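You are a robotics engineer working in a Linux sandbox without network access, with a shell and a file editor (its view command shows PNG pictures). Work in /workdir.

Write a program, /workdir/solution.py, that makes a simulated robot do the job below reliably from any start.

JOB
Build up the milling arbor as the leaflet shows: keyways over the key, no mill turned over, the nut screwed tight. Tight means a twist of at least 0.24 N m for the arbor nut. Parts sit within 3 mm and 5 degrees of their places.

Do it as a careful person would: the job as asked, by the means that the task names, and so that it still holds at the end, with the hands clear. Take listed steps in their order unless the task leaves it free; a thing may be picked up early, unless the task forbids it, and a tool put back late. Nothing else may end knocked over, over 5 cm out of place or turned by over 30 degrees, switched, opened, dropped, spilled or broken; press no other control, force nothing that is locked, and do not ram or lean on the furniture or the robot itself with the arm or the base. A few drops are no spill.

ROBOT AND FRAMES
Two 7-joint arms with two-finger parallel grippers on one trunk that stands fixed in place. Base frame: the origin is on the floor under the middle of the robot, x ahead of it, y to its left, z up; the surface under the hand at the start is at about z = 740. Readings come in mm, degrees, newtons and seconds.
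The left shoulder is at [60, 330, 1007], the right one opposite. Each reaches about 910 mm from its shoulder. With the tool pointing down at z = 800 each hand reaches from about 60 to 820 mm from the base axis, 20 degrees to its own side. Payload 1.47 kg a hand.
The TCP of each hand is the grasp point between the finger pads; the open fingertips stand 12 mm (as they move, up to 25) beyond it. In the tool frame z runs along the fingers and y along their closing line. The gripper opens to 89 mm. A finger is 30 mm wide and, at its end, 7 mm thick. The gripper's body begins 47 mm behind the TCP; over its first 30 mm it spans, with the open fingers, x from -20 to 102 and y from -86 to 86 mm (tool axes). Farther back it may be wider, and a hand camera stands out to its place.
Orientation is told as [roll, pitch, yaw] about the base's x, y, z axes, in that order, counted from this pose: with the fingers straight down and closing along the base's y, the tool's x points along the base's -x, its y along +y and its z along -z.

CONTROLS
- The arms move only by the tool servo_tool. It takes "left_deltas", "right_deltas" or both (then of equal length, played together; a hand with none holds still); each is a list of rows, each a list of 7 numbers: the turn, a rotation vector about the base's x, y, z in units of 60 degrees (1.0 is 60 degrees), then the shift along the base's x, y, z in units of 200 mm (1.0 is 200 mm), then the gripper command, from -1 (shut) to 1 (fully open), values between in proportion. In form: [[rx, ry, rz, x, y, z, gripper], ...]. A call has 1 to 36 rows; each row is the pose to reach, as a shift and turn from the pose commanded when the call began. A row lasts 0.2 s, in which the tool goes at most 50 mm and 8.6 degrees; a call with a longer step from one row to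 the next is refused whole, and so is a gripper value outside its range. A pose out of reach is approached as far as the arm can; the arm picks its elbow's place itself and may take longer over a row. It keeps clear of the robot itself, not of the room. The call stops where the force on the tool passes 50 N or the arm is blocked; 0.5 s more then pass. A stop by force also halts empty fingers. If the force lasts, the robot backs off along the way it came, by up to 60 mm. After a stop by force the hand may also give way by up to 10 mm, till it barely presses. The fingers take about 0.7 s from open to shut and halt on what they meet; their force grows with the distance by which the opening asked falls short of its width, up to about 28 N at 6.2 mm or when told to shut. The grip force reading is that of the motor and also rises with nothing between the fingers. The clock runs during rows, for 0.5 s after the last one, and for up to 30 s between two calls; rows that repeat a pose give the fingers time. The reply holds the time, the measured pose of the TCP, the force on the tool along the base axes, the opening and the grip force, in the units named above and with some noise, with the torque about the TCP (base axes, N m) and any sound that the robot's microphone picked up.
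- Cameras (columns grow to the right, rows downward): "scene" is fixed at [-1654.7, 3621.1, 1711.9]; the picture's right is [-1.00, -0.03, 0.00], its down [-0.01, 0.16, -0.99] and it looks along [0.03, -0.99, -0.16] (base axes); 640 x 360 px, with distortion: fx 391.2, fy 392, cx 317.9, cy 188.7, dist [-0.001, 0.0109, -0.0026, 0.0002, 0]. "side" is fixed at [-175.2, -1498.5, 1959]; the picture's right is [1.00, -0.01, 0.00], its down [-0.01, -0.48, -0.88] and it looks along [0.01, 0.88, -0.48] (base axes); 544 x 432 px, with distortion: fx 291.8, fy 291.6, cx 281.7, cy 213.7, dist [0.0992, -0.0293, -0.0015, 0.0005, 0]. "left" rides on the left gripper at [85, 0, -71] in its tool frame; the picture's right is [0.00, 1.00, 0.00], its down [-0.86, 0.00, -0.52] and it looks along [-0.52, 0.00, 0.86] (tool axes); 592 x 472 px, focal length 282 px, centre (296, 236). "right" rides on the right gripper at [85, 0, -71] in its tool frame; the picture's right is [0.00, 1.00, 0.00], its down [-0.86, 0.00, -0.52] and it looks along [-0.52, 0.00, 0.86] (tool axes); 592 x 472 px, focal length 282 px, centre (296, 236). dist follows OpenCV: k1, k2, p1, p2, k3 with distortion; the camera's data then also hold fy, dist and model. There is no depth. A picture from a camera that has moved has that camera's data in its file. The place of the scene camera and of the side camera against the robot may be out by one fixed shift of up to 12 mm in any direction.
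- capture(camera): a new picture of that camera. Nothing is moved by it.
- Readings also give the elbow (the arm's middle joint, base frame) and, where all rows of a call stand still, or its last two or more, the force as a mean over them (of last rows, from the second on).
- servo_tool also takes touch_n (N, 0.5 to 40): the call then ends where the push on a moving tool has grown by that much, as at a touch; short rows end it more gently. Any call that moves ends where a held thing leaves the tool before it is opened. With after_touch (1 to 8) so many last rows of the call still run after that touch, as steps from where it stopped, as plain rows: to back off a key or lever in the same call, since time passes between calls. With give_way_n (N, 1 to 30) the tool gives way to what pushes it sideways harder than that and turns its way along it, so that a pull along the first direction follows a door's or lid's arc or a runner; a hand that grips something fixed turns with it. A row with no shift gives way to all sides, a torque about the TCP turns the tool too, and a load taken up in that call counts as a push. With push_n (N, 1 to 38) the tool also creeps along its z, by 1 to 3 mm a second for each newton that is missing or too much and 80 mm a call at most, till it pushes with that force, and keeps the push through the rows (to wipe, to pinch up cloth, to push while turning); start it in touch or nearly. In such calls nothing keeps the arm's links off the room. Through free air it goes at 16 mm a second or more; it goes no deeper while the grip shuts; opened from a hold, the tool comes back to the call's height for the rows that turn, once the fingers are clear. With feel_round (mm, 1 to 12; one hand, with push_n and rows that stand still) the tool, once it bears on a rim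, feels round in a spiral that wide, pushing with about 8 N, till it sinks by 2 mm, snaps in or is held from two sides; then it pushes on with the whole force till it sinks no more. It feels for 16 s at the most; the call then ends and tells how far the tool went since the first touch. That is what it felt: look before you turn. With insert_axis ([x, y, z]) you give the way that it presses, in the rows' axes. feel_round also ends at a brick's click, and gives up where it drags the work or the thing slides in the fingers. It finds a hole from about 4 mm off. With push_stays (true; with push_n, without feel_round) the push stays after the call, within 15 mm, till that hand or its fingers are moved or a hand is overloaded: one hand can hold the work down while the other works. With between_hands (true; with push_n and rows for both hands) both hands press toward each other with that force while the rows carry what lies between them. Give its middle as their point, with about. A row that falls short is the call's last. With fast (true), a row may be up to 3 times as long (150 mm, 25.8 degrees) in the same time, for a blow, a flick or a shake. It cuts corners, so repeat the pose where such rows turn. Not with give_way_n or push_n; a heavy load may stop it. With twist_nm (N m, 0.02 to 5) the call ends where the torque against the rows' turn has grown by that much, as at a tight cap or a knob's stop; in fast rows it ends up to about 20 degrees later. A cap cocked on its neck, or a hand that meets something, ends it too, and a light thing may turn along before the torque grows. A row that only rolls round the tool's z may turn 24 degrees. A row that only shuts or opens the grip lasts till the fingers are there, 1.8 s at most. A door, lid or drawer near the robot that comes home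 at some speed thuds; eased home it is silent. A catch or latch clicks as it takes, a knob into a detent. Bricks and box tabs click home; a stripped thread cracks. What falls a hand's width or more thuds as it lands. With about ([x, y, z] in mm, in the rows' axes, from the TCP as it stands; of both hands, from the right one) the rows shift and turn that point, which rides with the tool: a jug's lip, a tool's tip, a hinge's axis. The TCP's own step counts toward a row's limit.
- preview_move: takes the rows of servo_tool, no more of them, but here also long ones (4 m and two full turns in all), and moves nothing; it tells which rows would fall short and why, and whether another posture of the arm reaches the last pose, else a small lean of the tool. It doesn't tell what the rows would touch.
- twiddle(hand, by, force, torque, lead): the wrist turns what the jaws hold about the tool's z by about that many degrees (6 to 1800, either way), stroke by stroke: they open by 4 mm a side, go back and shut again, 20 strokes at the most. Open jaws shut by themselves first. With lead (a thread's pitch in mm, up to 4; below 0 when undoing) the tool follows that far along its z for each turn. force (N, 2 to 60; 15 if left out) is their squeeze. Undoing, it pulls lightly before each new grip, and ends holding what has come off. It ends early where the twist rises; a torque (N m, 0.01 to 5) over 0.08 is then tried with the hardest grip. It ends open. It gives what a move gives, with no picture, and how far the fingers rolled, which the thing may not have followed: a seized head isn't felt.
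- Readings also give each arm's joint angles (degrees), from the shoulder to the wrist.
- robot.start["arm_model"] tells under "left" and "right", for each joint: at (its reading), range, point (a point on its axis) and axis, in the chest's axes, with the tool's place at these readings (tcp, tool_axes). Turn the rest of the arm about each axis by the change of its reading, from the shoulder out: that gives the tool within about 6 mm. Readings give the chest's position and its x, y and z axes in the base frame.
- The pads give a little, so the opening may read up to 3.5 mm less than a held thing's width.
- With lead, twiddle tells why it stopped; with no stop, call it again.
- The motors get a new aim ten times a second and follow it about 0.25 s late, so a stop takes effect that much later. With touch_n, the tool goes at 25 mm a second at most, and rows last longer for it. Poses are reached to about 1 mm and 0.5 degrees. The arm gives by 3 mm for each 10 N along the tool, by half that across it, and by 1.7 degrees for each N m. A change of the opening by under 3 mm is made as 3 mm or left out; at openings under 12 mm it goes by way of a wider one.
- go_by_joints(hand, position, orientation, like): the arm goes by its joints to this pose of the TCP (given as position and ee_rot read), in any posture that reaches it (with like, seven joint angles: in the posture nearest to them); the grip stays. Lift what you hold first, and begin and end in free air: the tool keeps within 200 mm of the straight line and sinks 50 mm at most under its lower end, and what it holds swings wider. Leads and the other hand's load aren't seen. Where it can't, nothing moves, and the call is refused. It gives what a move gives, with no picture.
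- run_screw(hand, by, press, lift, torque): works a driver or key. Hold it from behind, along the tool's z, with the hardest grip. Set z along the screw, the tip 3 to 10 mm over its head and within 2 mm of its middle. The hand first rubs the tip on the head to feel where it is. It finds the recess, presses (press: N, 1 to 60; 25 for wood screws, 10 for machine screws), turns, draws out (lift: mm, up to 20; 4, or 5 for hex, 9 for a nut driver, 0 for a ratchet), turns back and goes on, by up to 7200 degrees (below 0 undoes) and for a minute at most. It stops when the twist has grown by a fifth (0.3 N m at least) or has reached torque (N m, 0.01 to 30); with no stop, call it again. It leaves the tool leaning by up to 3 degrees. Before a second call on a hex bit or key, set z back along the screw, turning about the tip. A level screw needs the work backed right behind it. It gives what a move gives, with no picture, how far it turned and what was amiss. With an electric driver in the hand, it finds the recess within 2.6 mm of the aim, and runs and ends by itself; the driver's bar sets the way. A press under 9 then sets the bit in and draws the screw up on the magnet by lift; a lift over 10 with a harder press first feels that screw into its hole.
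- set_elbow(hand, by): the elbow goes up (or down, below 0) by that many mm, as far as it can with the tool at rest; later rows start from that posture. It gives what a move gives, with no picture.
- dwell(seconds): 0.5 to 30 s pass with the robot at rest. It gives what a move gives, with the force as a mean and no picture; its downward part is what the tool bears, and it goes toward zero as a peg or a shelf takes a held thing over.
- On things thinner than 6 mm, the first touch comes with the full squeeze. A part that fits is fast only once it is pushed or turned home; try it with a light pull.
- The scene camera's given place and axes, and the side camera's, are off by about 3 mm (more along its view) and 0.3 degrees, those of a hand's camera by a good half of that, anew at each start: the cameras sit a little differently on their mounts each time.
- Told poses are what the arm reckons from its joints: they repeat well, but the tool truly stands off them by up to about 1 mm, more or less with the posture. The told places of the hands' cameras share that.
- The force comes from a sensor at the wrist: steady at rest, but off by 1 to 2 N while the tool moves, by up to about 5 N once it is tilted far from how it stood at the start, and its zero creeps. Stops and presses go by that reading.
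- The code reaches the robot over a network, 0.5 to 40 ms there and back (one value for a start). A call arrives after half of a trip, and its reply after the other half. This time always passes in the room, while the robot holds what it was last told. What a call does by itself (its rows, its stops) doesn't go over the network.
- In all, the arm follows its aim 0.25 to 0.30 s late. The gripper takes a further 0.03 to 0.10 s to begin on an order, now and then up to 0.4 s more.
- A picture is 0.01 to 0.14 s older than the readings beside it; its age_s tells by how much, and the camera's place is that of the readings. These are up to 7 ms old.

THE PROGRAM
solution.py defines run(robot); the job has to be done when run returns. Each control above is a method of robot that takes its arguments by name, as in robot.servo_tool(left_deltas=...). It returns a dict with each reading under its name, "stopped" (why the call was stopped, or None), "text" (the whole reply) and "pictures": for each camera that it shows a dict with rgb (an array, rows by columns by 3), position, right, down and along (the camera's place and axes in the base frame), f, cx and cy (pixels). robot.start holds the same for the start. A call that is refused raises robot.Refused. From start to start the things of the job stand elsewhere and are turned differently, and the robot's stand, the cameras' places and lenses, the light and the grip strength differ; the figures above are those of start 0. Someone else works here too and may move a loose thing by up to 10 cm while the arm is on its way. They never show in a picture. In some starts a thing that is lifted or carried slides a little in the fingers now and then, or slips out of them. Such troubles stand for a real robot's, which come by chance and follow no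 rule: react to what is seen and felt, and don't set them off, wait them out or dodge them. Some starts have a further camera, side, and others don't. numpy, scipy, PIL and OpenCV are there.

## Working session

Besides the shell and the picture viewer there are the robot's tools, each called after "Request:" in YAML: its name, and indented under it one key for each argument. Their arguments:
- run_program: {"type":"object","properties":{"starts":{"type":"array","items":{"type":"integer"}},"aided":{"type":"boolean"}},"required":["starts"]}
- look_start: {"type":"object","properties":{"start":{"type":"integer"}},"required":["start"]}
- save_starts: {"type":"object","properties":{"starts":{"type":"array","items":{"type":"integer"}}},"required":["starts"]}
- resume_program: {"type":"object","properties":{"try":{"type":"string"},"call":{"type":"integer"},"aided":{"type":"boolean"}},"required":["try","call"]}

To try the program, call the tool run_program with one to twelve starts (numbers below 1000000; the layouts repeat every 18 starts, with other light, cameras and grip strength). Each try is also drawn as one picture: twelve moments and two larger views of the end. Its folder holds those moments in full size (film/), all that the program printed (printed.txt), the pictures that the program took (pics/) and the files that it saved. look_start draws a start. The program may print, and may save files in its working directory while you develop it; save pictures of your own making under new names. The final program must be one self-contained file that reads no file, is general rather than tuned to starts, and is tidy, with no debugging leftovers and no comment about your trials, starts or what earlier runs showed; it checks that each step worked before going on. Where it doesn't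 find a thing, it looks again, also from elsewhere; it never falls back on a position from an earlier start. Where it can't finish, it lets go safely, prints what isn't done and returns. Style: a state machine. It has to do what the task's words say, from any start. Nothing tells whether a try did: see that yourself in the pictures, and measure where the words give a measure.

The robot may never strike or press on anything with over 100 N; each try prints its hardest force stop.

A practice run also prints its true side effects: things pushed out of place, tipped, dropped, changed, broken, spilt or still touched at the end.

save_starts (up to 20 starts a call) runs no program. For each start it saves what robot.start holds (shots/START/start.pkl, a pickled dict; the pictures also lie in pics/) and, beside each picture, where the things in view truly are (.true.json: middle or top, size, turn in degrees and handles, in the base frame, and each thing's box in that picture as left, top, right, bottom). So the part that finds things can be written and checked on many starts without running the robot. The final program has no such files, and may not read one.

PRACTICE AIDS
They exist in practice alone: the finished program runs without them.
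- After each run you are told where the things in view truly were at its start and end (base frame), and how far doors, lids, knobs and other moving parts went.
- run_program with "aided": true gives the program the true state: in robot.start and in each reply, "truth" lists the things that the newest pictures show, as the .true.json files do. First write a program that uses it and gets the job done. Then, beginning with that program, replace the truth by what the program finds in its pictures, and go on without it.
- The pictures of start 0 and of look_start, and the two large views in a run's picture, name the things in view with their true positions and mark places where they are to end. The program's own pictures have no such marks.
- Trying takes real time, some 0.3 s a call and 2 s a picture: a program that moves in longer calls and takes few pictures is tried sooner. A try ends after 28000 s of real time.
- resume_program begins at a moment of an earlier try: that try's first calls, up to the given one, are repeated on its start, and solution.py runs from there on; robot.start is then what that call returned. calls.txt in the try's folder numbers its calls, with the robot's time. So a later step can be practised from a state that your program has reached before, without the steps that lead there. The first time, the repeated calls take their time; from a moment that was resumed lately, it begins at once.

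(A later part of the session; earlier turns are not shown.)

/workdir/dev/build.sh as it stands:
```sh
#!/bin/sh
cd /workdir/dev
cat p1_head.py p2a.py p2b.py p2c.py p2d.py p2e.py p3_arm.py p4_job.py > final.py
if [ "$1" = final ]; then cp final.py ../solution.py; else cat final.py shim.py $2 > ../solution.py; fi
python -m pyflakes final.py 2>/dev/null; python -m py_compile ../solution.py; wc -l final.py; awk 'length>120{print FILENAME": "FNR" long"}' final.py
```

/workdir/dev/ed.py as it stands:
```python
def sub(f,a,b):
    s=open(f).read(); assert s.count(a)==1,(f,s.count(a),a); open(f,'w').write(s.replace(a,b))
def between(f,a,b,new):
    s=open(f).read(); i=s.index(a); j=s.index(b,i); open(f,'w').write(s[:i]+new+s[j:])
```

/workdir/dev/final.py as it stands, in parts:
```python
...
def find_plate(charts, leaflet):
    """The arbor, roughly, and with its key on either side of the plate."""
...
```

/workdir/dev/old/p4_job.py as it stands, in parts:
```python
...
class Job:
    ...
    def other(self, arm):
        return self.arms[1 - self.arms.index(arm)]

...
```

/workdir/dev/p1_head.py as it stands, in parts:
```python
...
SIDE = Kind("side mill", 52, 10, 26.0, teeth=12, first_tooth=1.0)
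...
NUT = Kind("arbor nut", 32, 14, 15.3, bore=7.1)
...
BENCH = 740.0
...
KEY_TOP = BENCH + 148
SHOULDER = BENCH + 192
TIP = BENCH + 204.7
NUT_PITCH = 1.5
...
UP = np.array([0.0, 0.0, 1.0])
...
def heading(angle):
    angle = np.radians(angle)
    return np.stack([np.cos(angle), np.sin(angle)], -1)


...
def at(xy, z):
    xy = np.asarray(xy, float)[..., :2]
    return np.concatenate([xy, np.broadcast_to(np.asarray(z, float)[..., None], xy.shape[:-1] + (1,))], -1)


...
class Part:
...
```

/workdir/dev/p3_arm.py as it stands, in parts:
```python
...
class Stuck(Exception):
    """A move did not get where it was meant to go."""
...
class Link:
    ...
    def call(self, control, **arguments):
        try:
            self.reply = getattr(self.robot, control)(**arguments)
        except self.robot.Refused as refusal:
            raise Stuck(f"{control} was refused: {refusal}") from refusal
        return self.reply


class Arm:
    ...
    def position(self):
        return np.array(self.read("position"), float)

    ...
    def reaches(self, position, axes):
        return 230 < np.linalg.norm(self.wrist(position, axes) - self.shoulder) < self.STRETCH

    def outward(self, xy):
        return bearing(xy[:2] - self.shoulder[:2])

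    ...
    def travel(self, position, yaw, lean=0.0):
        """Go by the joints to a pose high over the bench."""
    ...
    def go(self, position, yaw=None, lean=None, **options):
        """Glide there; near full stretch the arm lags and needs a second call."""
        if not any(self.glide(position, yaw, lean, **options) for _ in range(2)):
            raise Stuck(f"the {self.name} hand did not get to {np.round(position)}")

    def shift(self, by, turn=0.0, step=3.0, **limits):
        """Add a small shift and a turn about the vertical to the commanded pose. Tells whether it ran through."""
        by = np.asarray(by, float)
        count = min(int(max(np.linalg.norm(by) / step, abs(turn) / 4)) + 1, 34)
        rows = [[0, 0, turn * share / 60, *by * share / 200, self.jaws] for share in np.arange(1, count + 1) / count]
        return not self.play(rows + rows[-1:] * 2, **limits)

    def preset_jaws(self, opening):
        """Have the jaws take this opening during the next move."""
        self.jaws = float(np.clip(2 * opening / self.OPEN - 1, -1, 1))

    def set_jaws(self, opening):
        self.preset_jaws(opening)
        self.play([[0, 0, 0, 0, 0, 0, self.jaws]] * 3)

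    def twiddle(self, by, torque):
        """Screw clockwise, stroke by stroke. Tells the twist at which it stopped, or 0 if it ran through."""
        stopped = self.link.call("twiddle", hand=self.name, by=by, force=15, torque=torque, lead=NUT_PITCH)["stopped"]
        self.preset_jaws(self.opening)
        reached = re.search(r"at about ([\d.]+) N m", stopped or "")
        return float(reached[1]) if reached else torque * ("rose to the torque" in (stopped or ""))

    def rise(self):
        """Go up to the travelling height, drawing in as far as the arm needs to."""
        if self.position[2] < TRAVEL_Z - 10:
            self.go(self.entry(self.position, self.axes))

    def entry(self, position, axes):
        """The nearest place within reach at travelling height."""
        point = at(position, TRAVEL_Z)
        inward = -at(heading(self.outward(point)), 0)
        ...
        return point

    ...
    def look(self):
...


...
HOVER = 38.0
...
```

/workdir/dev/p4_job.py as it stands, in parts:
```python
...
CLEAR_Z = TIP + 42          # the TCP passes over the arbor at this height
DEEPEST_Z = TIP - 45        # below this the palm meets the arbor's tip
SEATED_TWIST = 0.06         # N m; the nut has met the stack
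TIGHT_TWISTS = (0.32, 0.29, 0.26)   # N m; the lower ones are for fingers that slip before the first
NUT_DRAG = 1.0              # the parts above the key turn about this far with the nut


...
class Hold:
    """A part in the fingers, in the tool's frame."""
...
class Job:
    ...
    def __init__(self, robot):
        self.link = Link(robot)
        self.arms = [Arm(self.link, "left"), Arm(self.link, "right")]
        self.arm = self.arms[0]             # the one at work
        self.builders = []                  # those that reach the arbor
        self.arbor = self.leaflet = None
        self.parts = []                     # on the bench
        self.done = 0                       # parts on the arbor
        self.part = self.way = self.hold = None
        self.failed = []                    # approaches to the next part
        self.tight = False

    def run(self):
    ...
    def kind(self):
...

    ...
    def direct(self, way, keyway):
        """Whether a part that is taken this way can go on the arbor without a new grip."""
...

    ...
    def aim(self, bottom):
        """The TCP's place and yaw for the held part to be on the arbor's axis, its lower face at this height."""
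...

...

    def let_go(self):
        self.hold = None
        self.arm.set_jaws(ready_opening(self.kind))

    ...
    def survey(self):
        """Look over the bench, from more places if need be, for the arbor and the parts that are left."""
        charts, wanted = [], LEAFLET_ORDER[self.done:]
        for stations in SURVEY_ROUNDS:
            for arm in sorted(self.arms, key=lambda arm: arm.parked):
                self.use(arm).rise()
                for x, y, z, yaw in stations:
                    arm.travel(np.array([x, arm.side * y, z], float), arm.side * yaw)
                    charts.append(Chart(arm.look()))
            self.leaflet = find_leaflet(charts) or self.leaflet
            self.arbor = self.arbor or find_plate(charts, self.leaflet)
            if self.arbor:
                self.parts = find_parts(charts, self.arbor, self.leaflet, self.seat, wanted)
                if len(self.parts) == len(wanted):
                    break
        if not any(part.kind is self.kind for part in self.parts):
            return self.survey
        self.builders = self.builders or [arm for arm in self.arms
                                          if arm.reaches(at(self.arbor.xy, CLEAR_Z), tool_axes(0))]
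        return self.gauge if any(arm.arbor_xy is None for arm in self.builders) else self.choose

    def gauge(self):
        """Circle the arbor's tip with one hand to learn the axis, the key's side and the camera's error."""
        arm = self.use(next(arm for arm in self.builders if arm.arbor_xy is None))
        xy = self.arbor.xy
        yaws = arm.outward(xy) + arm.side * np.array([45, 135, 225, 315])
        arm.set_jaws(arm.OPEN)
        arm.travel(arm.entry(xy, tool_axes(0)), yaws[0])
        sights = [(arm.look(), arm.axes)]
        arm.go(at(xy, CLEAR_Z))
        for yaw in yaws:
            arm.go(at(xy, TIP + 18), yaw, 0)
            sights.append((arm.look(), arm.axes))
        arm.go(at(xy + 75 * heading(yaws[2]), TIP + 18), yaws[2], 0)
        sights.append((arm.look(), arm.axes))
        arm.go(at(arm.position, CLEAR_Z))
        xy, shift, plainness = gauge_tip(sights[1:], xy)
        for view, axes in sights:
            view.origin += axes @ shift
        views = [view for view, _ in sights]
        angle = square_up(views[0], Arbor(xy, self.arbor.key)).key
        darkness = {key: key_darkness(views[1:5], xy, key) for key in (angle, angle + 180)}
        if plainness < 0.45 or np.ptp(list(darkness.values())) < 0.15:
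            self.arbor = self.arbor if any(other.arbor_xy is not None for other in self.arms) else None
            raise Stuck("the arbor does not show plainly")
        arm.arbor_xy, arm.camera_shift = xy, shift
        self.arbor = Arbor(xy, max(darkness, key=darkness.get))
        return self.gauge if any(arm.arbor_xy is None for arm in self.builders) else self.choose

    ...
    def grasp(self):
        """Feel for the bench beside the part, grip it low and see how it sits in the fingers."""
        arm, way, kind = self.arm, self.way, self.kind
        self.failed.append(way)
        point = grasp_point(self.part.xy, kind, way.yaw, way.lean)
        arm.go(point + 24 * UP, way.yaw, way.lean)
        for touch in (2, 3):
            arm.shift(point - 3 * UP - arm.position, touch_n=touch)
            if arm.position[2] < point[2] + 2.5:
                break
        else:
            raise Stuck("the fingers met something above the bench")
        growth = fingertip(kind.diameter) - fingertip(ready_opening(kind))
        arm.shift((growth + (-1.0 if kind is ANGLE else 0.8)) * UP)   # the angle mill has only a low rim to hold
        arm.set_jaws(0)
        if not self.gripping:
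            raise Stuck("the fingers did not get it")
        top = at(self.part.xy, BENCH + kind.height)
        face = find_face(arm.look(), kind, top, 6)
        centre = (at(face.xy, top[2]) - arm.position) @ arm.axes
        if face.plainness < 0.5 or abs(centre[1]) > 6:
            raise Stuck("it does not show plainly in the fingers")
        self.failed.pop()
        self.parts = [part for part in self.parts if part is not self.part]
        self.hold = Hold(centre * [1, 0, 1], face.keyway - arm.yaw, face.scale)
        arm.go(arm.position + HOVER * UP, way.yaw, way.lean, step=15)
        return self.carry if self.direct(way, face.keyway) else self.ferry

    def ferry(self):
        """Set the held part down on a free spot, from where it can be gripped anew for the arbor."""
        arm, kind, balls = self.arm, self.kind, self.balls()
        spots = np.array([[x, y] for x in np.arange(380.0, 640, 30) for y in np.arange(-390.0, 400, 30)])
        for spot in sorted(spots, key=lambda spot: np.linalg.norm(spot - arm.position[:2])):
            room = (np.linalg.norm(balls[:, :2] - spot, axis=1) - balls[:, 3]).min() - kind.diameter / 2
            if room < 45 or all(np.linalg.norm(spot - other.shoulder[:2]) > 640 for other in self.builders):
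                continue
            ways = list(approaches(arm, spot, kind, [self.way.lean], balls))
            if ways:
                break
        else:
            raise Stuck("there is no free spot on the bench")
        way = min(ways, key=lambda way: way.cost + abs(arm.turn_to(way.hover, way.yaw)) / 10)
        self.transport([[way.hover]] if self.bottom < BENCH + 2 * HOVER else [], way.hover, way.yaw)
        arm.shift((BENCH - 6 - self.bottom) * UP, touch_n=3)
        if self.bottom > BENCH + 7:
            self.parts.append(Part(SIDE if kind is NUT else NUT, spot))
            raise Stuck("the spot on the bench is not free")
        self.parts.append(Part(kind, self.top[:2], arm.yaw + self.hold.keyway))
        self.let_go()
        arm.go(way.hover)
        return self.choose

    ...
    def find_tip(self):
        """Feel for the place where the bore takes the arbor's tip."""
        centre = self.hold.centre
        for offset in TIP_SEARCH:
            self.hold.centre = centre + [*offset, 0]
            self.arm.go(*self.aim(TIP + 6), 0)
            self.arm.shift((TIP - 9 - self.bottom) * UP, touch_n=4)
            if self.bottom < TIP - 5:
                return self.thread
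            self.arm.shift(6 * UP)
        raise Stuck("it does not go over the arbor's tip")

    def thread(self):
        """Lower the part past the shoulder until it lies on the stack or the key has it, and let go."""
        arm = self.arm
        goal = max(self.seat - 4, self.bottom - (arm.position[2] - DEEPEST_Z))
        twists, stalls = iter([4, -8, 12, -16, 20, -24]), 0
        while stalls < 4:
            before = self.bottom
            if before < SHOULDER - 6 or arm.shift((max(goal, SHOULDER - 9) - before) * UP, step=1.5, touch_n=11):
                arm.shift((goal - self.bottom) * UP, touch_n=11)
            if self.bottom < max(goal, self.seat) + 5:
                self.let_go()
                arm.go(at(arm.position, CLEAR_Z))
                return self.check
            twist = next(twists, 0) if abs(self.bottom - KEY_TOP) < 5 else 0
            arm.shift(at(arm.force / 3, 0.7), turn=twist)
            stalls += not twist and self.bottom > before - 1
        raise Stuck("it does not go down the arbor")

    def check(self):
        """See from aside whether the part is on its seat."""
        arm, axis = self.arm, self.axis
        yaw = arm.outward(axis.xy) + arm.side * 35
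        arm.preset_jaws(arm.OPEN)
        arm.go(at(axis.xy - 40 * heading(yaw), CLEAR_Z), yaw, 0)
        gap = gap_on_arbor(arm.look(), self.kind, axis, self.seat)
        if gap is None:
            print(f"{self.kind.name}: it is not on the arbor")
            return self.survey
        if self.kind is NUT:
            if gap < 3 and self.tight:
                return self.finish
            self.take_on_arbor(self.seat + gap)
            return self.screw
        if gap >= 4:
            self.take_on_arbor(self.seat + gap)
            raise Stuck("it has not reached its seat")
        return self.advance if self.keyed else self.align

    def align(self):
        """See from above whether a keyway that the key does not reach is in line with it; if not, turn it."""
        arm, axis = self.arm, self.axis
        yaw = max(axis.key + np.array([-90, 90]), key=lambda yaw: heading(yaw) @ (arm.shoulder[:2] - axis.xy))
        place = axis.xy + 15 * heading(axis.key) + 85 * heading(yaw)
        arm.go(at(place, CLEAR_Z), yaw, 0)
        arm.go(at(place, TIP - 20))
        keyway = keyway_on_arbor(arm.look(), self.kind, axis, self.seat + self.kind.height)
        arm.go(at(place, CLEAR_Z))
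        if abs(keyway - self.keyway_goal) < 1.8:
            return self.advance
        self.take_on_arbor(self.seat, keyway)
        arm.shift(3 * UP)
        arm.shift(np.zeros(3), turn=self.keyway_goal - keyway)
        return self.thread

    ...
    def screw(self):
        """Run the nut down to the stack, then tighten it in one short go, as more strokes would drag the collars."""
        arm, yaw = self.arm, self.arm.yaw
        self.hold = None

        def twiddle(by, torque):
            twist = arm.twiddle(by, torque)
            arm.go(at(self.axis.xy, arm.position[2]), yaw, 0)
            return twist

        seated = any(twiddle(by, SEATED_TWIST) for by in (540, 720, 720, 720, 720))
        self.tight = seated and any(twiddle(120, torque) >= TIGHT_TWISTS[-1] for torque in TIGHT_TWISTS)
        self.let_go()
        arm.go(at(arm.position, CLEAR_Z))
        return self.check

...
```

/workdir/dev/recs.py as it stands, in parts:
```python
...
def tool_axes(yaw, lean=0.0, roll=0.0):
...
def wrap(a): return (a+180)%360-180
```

```bash
cd /workdir/dev; python - <<'E'
from ed import *
f='p4_job.py'
sub(f,'''TIGHT_TWISTS = (0.32, 0.29, 0.26)   # N m; the lower ones are for fingers that slip before the first
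NUT_DRAG = 1.0              # the parts above the key turn about this far with the nut
''','''TIGHT_TWIST = 0.24
TIGHTENING = ((70, 0.30), (12, 0.28), (12, 0.26), (12, 0.25))   # turn and twist; less for fingers that slip
NUT_DRAG = 2.0              # the parts above the key turn about this far with the nut
''')
sub(f,'''        if plainness < 0.45 or np.ptp(list(darkness.values())) < 0.15:
            self.arbor = self.arbor if any(other.arbor_xy is not None for other in self.arms) else None
            raise''','''        if plainness < 0.45 or np.ptp(list(darkness.values())) < 0.15:
            raise''')
sub(f,'''            self.arbor = self.arbor or find_plate(charts, self.leaflet)
''','''            if all(arm.arbor_xy is None for arm in self.arms):
                self.arbor = find_plate(charts, self.leaflet)
''')
sub(f,'''        if not any(part.kind is self.kind for part in self.parts):
            return self.survey
        self.builders = self.builders or [arm for arm in self.arms
                                          if arm.reaches(at(self.arbor.xy, CLEAR_Z), tool_axes(0))]
''','''        if not (self.arbor and any(part.kind is self.kind for part in self.parts)):
            return self.survey
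        self.builders = [arm for arm in self.arms if arm.reaches(at(self.arbor.xy, CLEAR_Z), tool_axes(0))]
''')
sub(f,'''        self.hold = Hold(centre * [1, 0, 1], face.keyway - arm.yaw, face.scale)
        arm.go(arm.position + HOVER * UP, way.yaw, way.lean, step=15)
        return self.carry if self.direct(way, face.keyway) else self.ferry
''','''        differs = wrap(self.part.keyway - face.keyway)
        keyway = face.keyway + (differs / 2 if abs(differs) < 10 else 0)
        self.hold = Hold(centre * [1, 0, 1], keyway - arm.yaw, face.scale)
        arm.go(arm.position + HOVER * UP, way.yaw, way.lean, step=15)
        return self.carry if self.direct(way, keyway) else self.ferry
''')
sub(f,'''            if room < 45 or all(np.linalg.norm(spot - other.shoulder[:2]) > 640 for other in self.builders):
                continue
''','''            far = all(np.linalg.norm(spot - other.shoulder[:2]) > 640 for other in self.builders)
            if room < 45 or far or any(np.linalg.norm(spot - way.hover[:2]) < 50 for way in self.failed):
                continue
''')
sub(f,'''        arm.shift((BENCH - 6 - self.bottom) * UP, touch_n=3)
        if self.bottom > BENCH + 7:
            self.parts.append(Part(SIDE if kind is NUT else NUT, spot))
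''','''        self.lower(BENCH - 6, touch_n=3)
        if self.bottom > BENCH + max(7, kind.height - 2):       # more than it can have slid in the fingers
            self.failed.append(way)
''')
sub(f,'''    def let_go(self):
''','''    def lower(self, bottom, **options):
        """Lower the held part until its lower face is at this height. Tells whether it met nothing on the way."""
        return self.bottom <= bottom or self.arm.shift((bottom - self.bottom) * UP, **options)

    def ease(self, lift):
        """Lift the held part a little and give way to what pushes it aside."""
        self.arm.shift(at(self.arm.force / 3, lift))

    def let_go(self):
''')
sub(f,'''            self.arm.shift((TIP - 9 - self.bottom) * UP, touch_n=4)
            if self.bottom < TIP - 5:
                return self.thread
''','''            self.lower(TIP - 9, touch_n=4)
            if self.bottom < TIP - 5:
                return self.pass_shoulder
''')
between(f,'''    def thread(self):''','''    def check(self):''','''    def pass_shoulder(self):
        """Coax the part from the thread onto the wider shaft."""
        for _ in range(6):
            self.lower(SHOULDER - 9, step=1.5, touch_n=11)
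            if self.bottom < SHOULDER - 6:
                return self.thread
            self.ease(0.7)
        raise Stuck("it does not pass the shaft's shoulder")

    def thread(self):
        """Lower the part until it lies on the stack or the key has it, and let go."""
        arm = self.arm
        goal = max(self.seat - 4, self.bottom - (arm.position[2] - DEEPEST_Z))
        twists = iter([4, -8, 12, -16, 20, -24])
        for _ in range(8):
            if self.keyed:
                self.lower(KEY_TOP + 6, touch_n=11) and self.lower(goal, step=1.2, touch_n=6)
            else:
                self.lower(goal, touch_n=11)
            if self.bottom < max(goal, self.seat) + 4:
                self.let_go()
                arm.go(at(arm.position, CLEAR_Z))
                return self.check
            if abs(self.bottom - KEY_TOP) < 6:
                self.ease(5)
                arm.shift(np.zeros(3), turn=next(twists, 0))
            else:
                self.ease(0.7)
        raise Stuck("it does not go down the arbor")

''')
sub(f,'''                self.lower(KEY_TOP + 6, touch_n=11) and self.lower(goal, step=1.2, touch_n=6)
            else:
                self.lower(goal, touch_n=11)
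''','''                self.lower(KEY_TOP + 6, touch_n=11)
                self.lower(goal, step=1.2, touch_n=6)
            else:
                self.lower(goal, touch_n=11)
''')
sub(f,'''            if gap < 3 and self.tight:
                return self.finish
''','''            if gap < 3 and self.seated:
                return self.finish if self.tight else self.give_up
''')
sub(f,"abs(keyway - self.keyway_goal) < 1.8","abs(keyway - self.keyway_goal) < 1.5")
sub(f,"        self.tight = False\n","        self.seated = self.tight = False    # the nut\n")
sub(f,'''        def twiddle(by, torque):
            twist = arm.twiddle(by, torque)
''','''        def twiddle(by, torque, squeeze):
            twist = arm.twiddle(by, torque, squeeze)
''')
sub(f,'''        seated = any(twiddle(by, SEATED_TWIST) for by in (540, 720, 720, 720, 720))
        self.tight = seated and any(twiddle(120, torque) >= TIGHT_TWISTS[-1] for torque in TIGHT_TWISTS)
''','''        self.seated = any(twiddle(by, SEATED_TWIST, 15) for by in (540, 720, 720, 720, 720))
        self.tight = self.seated and any(twiddle(by, torque, 60) > TIGHT_TWIST for by, torque in TIGHTENING)
''')
f='p3_arm.py'
between(f,'''    def twiddle(self, by, torque):''','''        self.preset_jaws(self.opening)
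        reached''','''    def twiddle(self, by, torque, squeeze):
        """Screw clockwise, stroke by stroke. Tells the twist at which it stopped, or 0 if it ran through."""
        reply = self.link.call("twiddle", hand=self.name, by=by, force=squeeze, torque=torque, lead=NUT_PITCH)
''')
sub(f,'''        reached = re.search(r"at about ([\\d.]+) N m", stopped or "")
        return float(reached[1]) if reached else torque * ("rose to the torque" in (stopped or ""))
''','''        stopped = reply["stopped"] or ""
        reached = re.search(r"at about ([\\d.]+) N m", stopped)
        return float(reached[1]) if reached else torque * ("rose to the torque" in stopped)
''')
E
./build.sh dev; cat vw.py recs.py; grep -h "at about" ../runs/*/log.txt | head -3 | cut -c1-500
```

```text
1298 final.py
import pickle,cv2,numpy as np
def load(run,n):
    return pickle.load(open(f'/workdir/runs/{run}/{n}.pkl','rb'))
def up(pic): return pic['rgb'][::-1,::-1,::-1].copy()
def big(im,k): return cv2.resize(im,None,fx=k,fy=k,interpolation=cv2.INTER_CUBIC)
def grid(ims,c):
    h=max(i.shape[0] for i in ims); w=max(i.shape[1] for i in ims)
    ims=[cv2.copyMakeBorder(i,0,h-i.shape[0],0,w-i.shape[1],cv2.BORDER_CONSTANT) for i in ims]
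    while len(ims)%c: ims.append(np.zeros_like(ims[0]))
    return np.vstack([np.hstack(ims[i:i+c]) for i in range(0,len(ims),c)])
def save(n,im): cv2.imwrite(f'/workdir/view/{n}.png',im)
def project(pic,P):
    d=np.asarray(P,float)-np.asarray(pic['position'],float)
    z=d@np.asarray(pic['along']); return np.stack([pic['cx']+pic['f']*(d@np.asarray(pic['right']))/z, pic['cy']+pic['f']*(d@np.asarray(pic['down']))/z],-1)
def warp(pic,o,u,v,nu,nv,interp=cv2.INTER_CUBIC):
    a,b=np.meshgrid(np.arange(nu),np.arange(nv))
    P=np.asarray(o,float)+a[...,None]*np.asarray(u,float)+b[...,None]*np.asarray(v,float)
    q=project(pic,P).astype(np.float32)
    return cv2.remap(pic['rgb'][...,::-1].copy(),q[...,0]-0.5,q[...,1]-0.5,interp)
def gam(im,g=0.6): return (255*(im/255.)**g).astype(np.uint8)
import pickle,glob,cv2,numpy as np,os
from vw import *
def rec(run):
    R=pickle.load(open(f'/workdir/runs/{run}/rec.pkl','rb'))
    for r in R:
        r['pic']['rgb']=cv2.imdecode(r['pic']['rgb'],1); r['run']=run
    return R
RUNS=[os.path.basename(os.path.dirname(p)) for p in sorted(glob.glob('/workdir/runs/*/rec.pkl'))]
from scipy.spatial.transform import Rotation
def tool_axes(yaw, lean=0.0, roll=0.0):
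    return Rotation.from_euler("xyz", [roll, lean, yaw], degrees=True).as_matrix() * [-1, 1, -1]
HH={'long collar':16,'short collar':9,'side mill':10,'slab mill':20,'angle mill':11,'running bush':22,'arbor nut':14}
def pose(r):
    p=np.array(r['read'][r['hand']+'_position']); e=r['read'][r['hand']+'_ee_rot']; return p,tool_axes(e[2],e[1],e[0]),e
def near(r,kind,p):
    T=[t for t in (r['truth'] or []) if t['name']==kind]
    return min(T,key=lambda t:np.linalg.norm(np.array(t['centre'])[:len(p)]-p)) if T else None
def wrap(a): return (a+180)%360-180
26 715.3 twidd l {'by': 720, 'force': 15, 'torque': 0.4, 'lead': 1.75} [589.7, 49.2, 958.4] [-0.2, -1.6, 69.1] F [-0.6, -0.3, -0.2] T [0.04, -0.1, 0.0] w 47.6 0.1 q [11, 27, 22, 83, -12, 71, -75] ['fingers rolled: 610.0', 'strokes: 6', 'stopped: it turns too hard, or the strokes slip, at about 0.36 N m']
355 710.1 twidd r {'by': 1000, 'force': 15, 'torque': 0.4, 'lead': 1.5} [589.9, -249.3, 958.4] [0.0, 0.0, 84.4] F [-0.5, -0.5, -0.2] T [0.09, -0.08, 0.0] w 47.6 0.0 q [13, 13, -5, 102, 1, 64, 103] ['fingers rolled: 626.0', 'strokes: 6', 'stopped: it turns too hard, or the strokes slip, at about 0.39 N m']
375 731.4 twidd l {'by': 1000, 'force': 15, 'torque': 0.4, 'lead': 1.5} [640.1, 1.1, 957.8] [0.0, 0.1, 68.0] F [1.1, -0.6, 0.2] T [0.1, 0.14, 0.0] w 47.6 0.0 q [20, 44, 18, 55, -12, 81, -76] ['fingers rolled: 610.0', 'strokes: 6', 'stopped: it turns too hard, or the strokes slip, at about 0.37 N m']
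```

```bash
cd /workdir/dev; python - <<'E'
from ed import *
f='p4_job.py'
sub(f,"        self.seated = self.tight = False    # the nut\n","        self.tight = None                   # the nut; None until it is down\n")
sub(f,'''            if gap < 3 and self.seated:
''','''            if gap < 3 and self.tight is not None:
''')
sub(f,'''        self.seated = any(twiddle(by, SEATED_TWIST, 15) for by in (540, 720, 720, 720, 720))
        self.tight = self.seated and any(twiddle(by, torque, 60) > TIGHT_TWIST for by, torque in TIGHTENING)
''','''        if any(twiddle(by, SEATED_TWIST, 15) for by in (540, 720, 720, 720, 720)):
            self.tight = any(twiddle(by, torque, 60) > TIGHT_TWIST for by, torque in TIGHTENING)
''')
E
cat > drop0.py <<'E'

# ---- experiment: where do parts come to rest when let go near the arbor
_rng = np.random.default_rng()
_carry = Job.carry
_N = [None]
def carry(self):
    if _N[0] is None: _N[0] = int(_rng.choice([1, 2, 3]))
    if self.done < _N[0]: return _carry(self)
    arm = self.arm
    over, yaw = self.aim(TIP + 12)
    arm.rise(); arm.go(arm.entry(over, tool_axes(yaw)), yaw)
    r, a = _rng.uniform(0, 60), _rng.uniform(0, 360)
    if self.kind is NUT: r = max(r, 10)
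    arm.go(over + at(r * heading(a), 0), yaw, 0)
    arm.set_jaws(self.kind.diameter + 3); arm.set_jaws(88); self.hold = None
    self.link.call('dwell', seconds=1.5)
    arm.travel(arm.entry(self.arbor.xy, tool_axes(0)), arm.outward(self.arbor.xy) + arm.side * 45)
    arm.look()
    T = [(t['name'], np.round(np.linalg.norm(np.array(t['centre'][:2]) - self.arbor.xy)), t['centre'][2], t.get('tilt')) for t in _STATE['truth'] if t['name'] == self.kind.name]
    print('drop', self.kind.name, 'r %.0f' % r, T)
    if self.kind is NUT: return self.finish
    return self.advance
Job.carry = carry
E
./build.sh dev drop0.py
```

```text
1298 final.py
```

Request:
run_program:
  starts: [48,49,50]
  aided: true

```text
start 48: the program ran to its end; ended at 600 s after 351 calls; force stops 0; side effects: ga slab on the floor; ga bush was dropped, not set down; ga slab was dropped, not set down; ga side was dropped, not set down; ga angle was dropped, not set down; ga nut was dropped, not set down; picture: runs/019_start48/film.png
truly, at the start (base frame, mm): long collar middle [654.0, 338.0, 748.0], turned -99.0 degrees; side mill middle [555.0, 66.0, 745.0], turned 17.0 degrees; short collar middle [713.0, 228.0, 744.0], turned -14.0 degrees; slab mill middle [709.0, -7.0, 750.0], turned 151.0 degrees; short collar middle [709.0, 311.0, 744.0], turned -177.0 degrees; side mill middle [505.0, -216.0, 745.0], turned 178.0 degrees; long collar middle [499.0, 255.0, 748.0], turned 11.0 degrees; angle mill middle [561.0, -121.0, 745.0], turned -16.0 degrees; short collar middle [478.0, 364.0, 744.0], turned -143.0 degrees; running bush middle [691.0, -243.0, 751.0], turned 69.0 degrees; long collar middle [679.0, 415.0, 748.0], turned -142.0 degrees; arbor nut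 middle [607.0, 255.0, 747.0], turned -100.0 degrees
truly, at the end (base frame, mm): long collar middle [815.0, 111.0, 748.0], turned -90.0 degrees; side mill middle [734.0, 153.0, 745.0], turned -54.0 degrees; short collar middle [726.0, 79.0, 744.0], turned -102.0 degrees; short collar middle [632.0, 170.0, 751.0], turned -107.0 degrees; side mill middle [640.0, 100.0, 807.0], turned -90.0 degrees; angle mill middle [665.0, -110.0, 745.0], turned 12.0 degrees; short collar middle [546.0, 75.0, 744.0], turned -93.0 degrees; running bush middle [641.0, -201.0, 751.0], turned -103.0 degrees; long collar middle [841.0, 243.0, 754.0], turned 87.0 degrees; cover nut middle [620.0, -580.0, 747.0], turned 90.0 degrees
drop short collar r 57 [('short collar', 222.0, 744.0, 0), ('short collar', 310.0, 744.0, 0)]
slab mill: the left hand lost its load
drop slab mill r 23 [('slab mill', 1465.0, 21.0, 90)]
drop short collar r 12 [('short collar', 71.0, 751.0, 30), ('short collar', 310.0, 744.0, 0)]
drop side mill r 54 [('side mill', 108.0, 745.0, 0), ('side mill', 0.0, 807.0, 0)]
drop long collar r 48 [('long collar', 176.0, 748.0, 180), ('long collar', 318.0, 748.0, 0)]
angle mill: the left hand lost its load
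drop angle mill r 55 []
drop short collar r 37 []
drop running bush r 47 [('running bush', 301.0, 751.0, 0)]
drop long collar r 39 [('long collar', 176.0, 748.0, 180), ('long collar', 247.0, 754.0, 90)]
drop arbor nut r 20 [('arbor nut', 177.0, 747.0, 0)]
The arbor is built up and its nut is tight.

start 49: the program ran to its end; ended at 737 s after 442 calls; force stops 0; side effects: ga side was dropped, not set down; ga slab was dropped, not set down; ga bush was dropped, not set down; ga angle was dropped, not set down; picture: runs/019_start49/film.png
truly, at the start (base frame, mm): long collar middle [417.0, 58.0, 748.0], turned -11.0 degrees; side mill middle [483.0, -52.0, 745.0], turned -145.0 degrees; short collar middle [634.0, 314.0, 744.0], turned 46.0 degrees; slab mill middle [477.0, 172.0, 750.0], turned -156.0 degrees; short collar middle [488.0, 247.0, 744.0], turned 70.0 degrees; side mill middle [686.0, -167.0, 745.0], turned -155.0 degrees; long collar middle [674.0, 122.0, 748.0], turned -10.0 degrees; angle mill middle [620.0, -85.0, 745.0], turned -173.0 degrees; short collar middle [444.0, 508.0, 744.0], turned 93.0 degrees; running bush middle [522.0, 88.0, 751.0], turned -158.0 degrees; long collar middle [591.0, 483.0, 748.0], turned 70.0 degrees; arbor nut middle [565.0, 394.0, 747.0], turned -6.0 degrees
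truly, at the end (base frame, mm): 
drop short collar r 10 [('short collar', 170.0, 744.0, 0), ('short collar', 156.0, 744.0, 0), ('short collar', 387.0, 744.0, 0)]
slab mill: it is not where it was seen
drop slab mill r 5 []
drop short collar r 8 [('short collar', 138.0, 744.0, 0), ('short collar', 156.0, 744.0, 0), ('short collar', 387.0, 744.0, 0)]
drop side mill r 58 [('side mill', 0.0, 807.0, 0), ('side mill', 168.0, 745.0, 0)]
drop long collar r 23 [('long collar', 89.0, 748.0, 0), ('long collar', 76.0, 753.0, 90)]
drop angle mill r 54 [('angle mill', 163.0, 746.0, 177)]
drop short collar r 6 [('short collar', 140.0, 744.0, 0), ('short collar', 156.0, 744.0, 0), ('short collar', 188.0, 754.0, 90)]
drop running bush r 40 [('running bush', 88.0, 751.0, 180)]
long collar: the fingers met something above the bench
long collar: the fingers met something above the bench
long collar: it is not where it was seen
long collar: it is not where it was seen
long collar: the fingers met something above the bench
long collar: the fingers met something above the bench
long collar: it is not where it was seen
long collar: it is not where it was seen
long collar: it is not where it was seen
Not done: long collar, arbor nut

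start 50: the program ran to its end; ended at 634 s after 363 calls; force stops 0; side effects: ga long on the floor; ga long on the floor; ga bush was dropped, not set down; ga nut was dropped, not set down; ga slab was dropped, not set down; ga side was dropped, not set down; picture: runs/019_start50/film.png
truly, at the start (base frame, mm): long collar middle [713.0, 281.0, 748.0], turned 139.0 degrees; side mill middle [556.0, -431.0, 745.0], turned -22.0 degrees; short collar middle [730.0, 131.0, 744.0], turned -30.0 degrees; slab mill middle [717.0, -412.0, 750.0], turned -163.0 degrees; short collar middle [671.0, 19.0, 744.0], turned -101.0 degrees; side mill middle [376.0, -250.0, 745.0], turned 108.0 degrees; long collar middle [688.0, -44.0, 748.0], turned 172.0 degrees; angle mill middle [596.0, -221.0, 745.0], turned -99.0 degrees; short collar middle [588.0, 65.0, 744.0], turned 36.0 degrees; running bush middle [500.0, -181.0, 751.0], turned -36.0 degrees; long collar middle [378.0, 244.0, 748.0], turned 39.0 degrees; arbor nut middle [468.0, -31.0, 747.0], turned -152.0 degrees
truly, at the end (base frame, mm): side mill middle [676.0, 32.0, 766.0], turned 157.0 degrees; short collar middle [587.0, 76.0, 744.0], turned 56.0 degrees; short collar middle [590.0, -50.0, 816.0], turned -91.0 degrees; side mill middle [590.0, -50.0, 807.0], turned -89.0 degrees; angle mill middle [752.0, -68.0, 745.0], turned -47.0 degrees; short collar middle [542.0, -51.0, 744.0], turned 50.0 degrees; running bush middle [498.0, -61.0, 751.0], turned 134.0 degrees; arbor nut middle [538.0, -11.0, 747.0], turned -145.0 degrees
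long collar: the left hand lost its load
drop short collar r 33 []
drop slab mill r 28 []
drop short collar r 0 []
drop side mill r 34 []
long collar: the left hand lost its load
drop long collar r 11 []
drop angle mill r 58 []
drop short collar r 15 []
drop running bush r 11 []
drop long collar r 56 []
arbor nut: the fingers met something above the bench
drop arbor nut r 24 [('arbor nut', 64.0, 747.0, 0)]
The arbor is built up and its nut is tight.
```

```bash
cd /workdir/dev; ./build.sh dev
```

```text
1298 final.py
```

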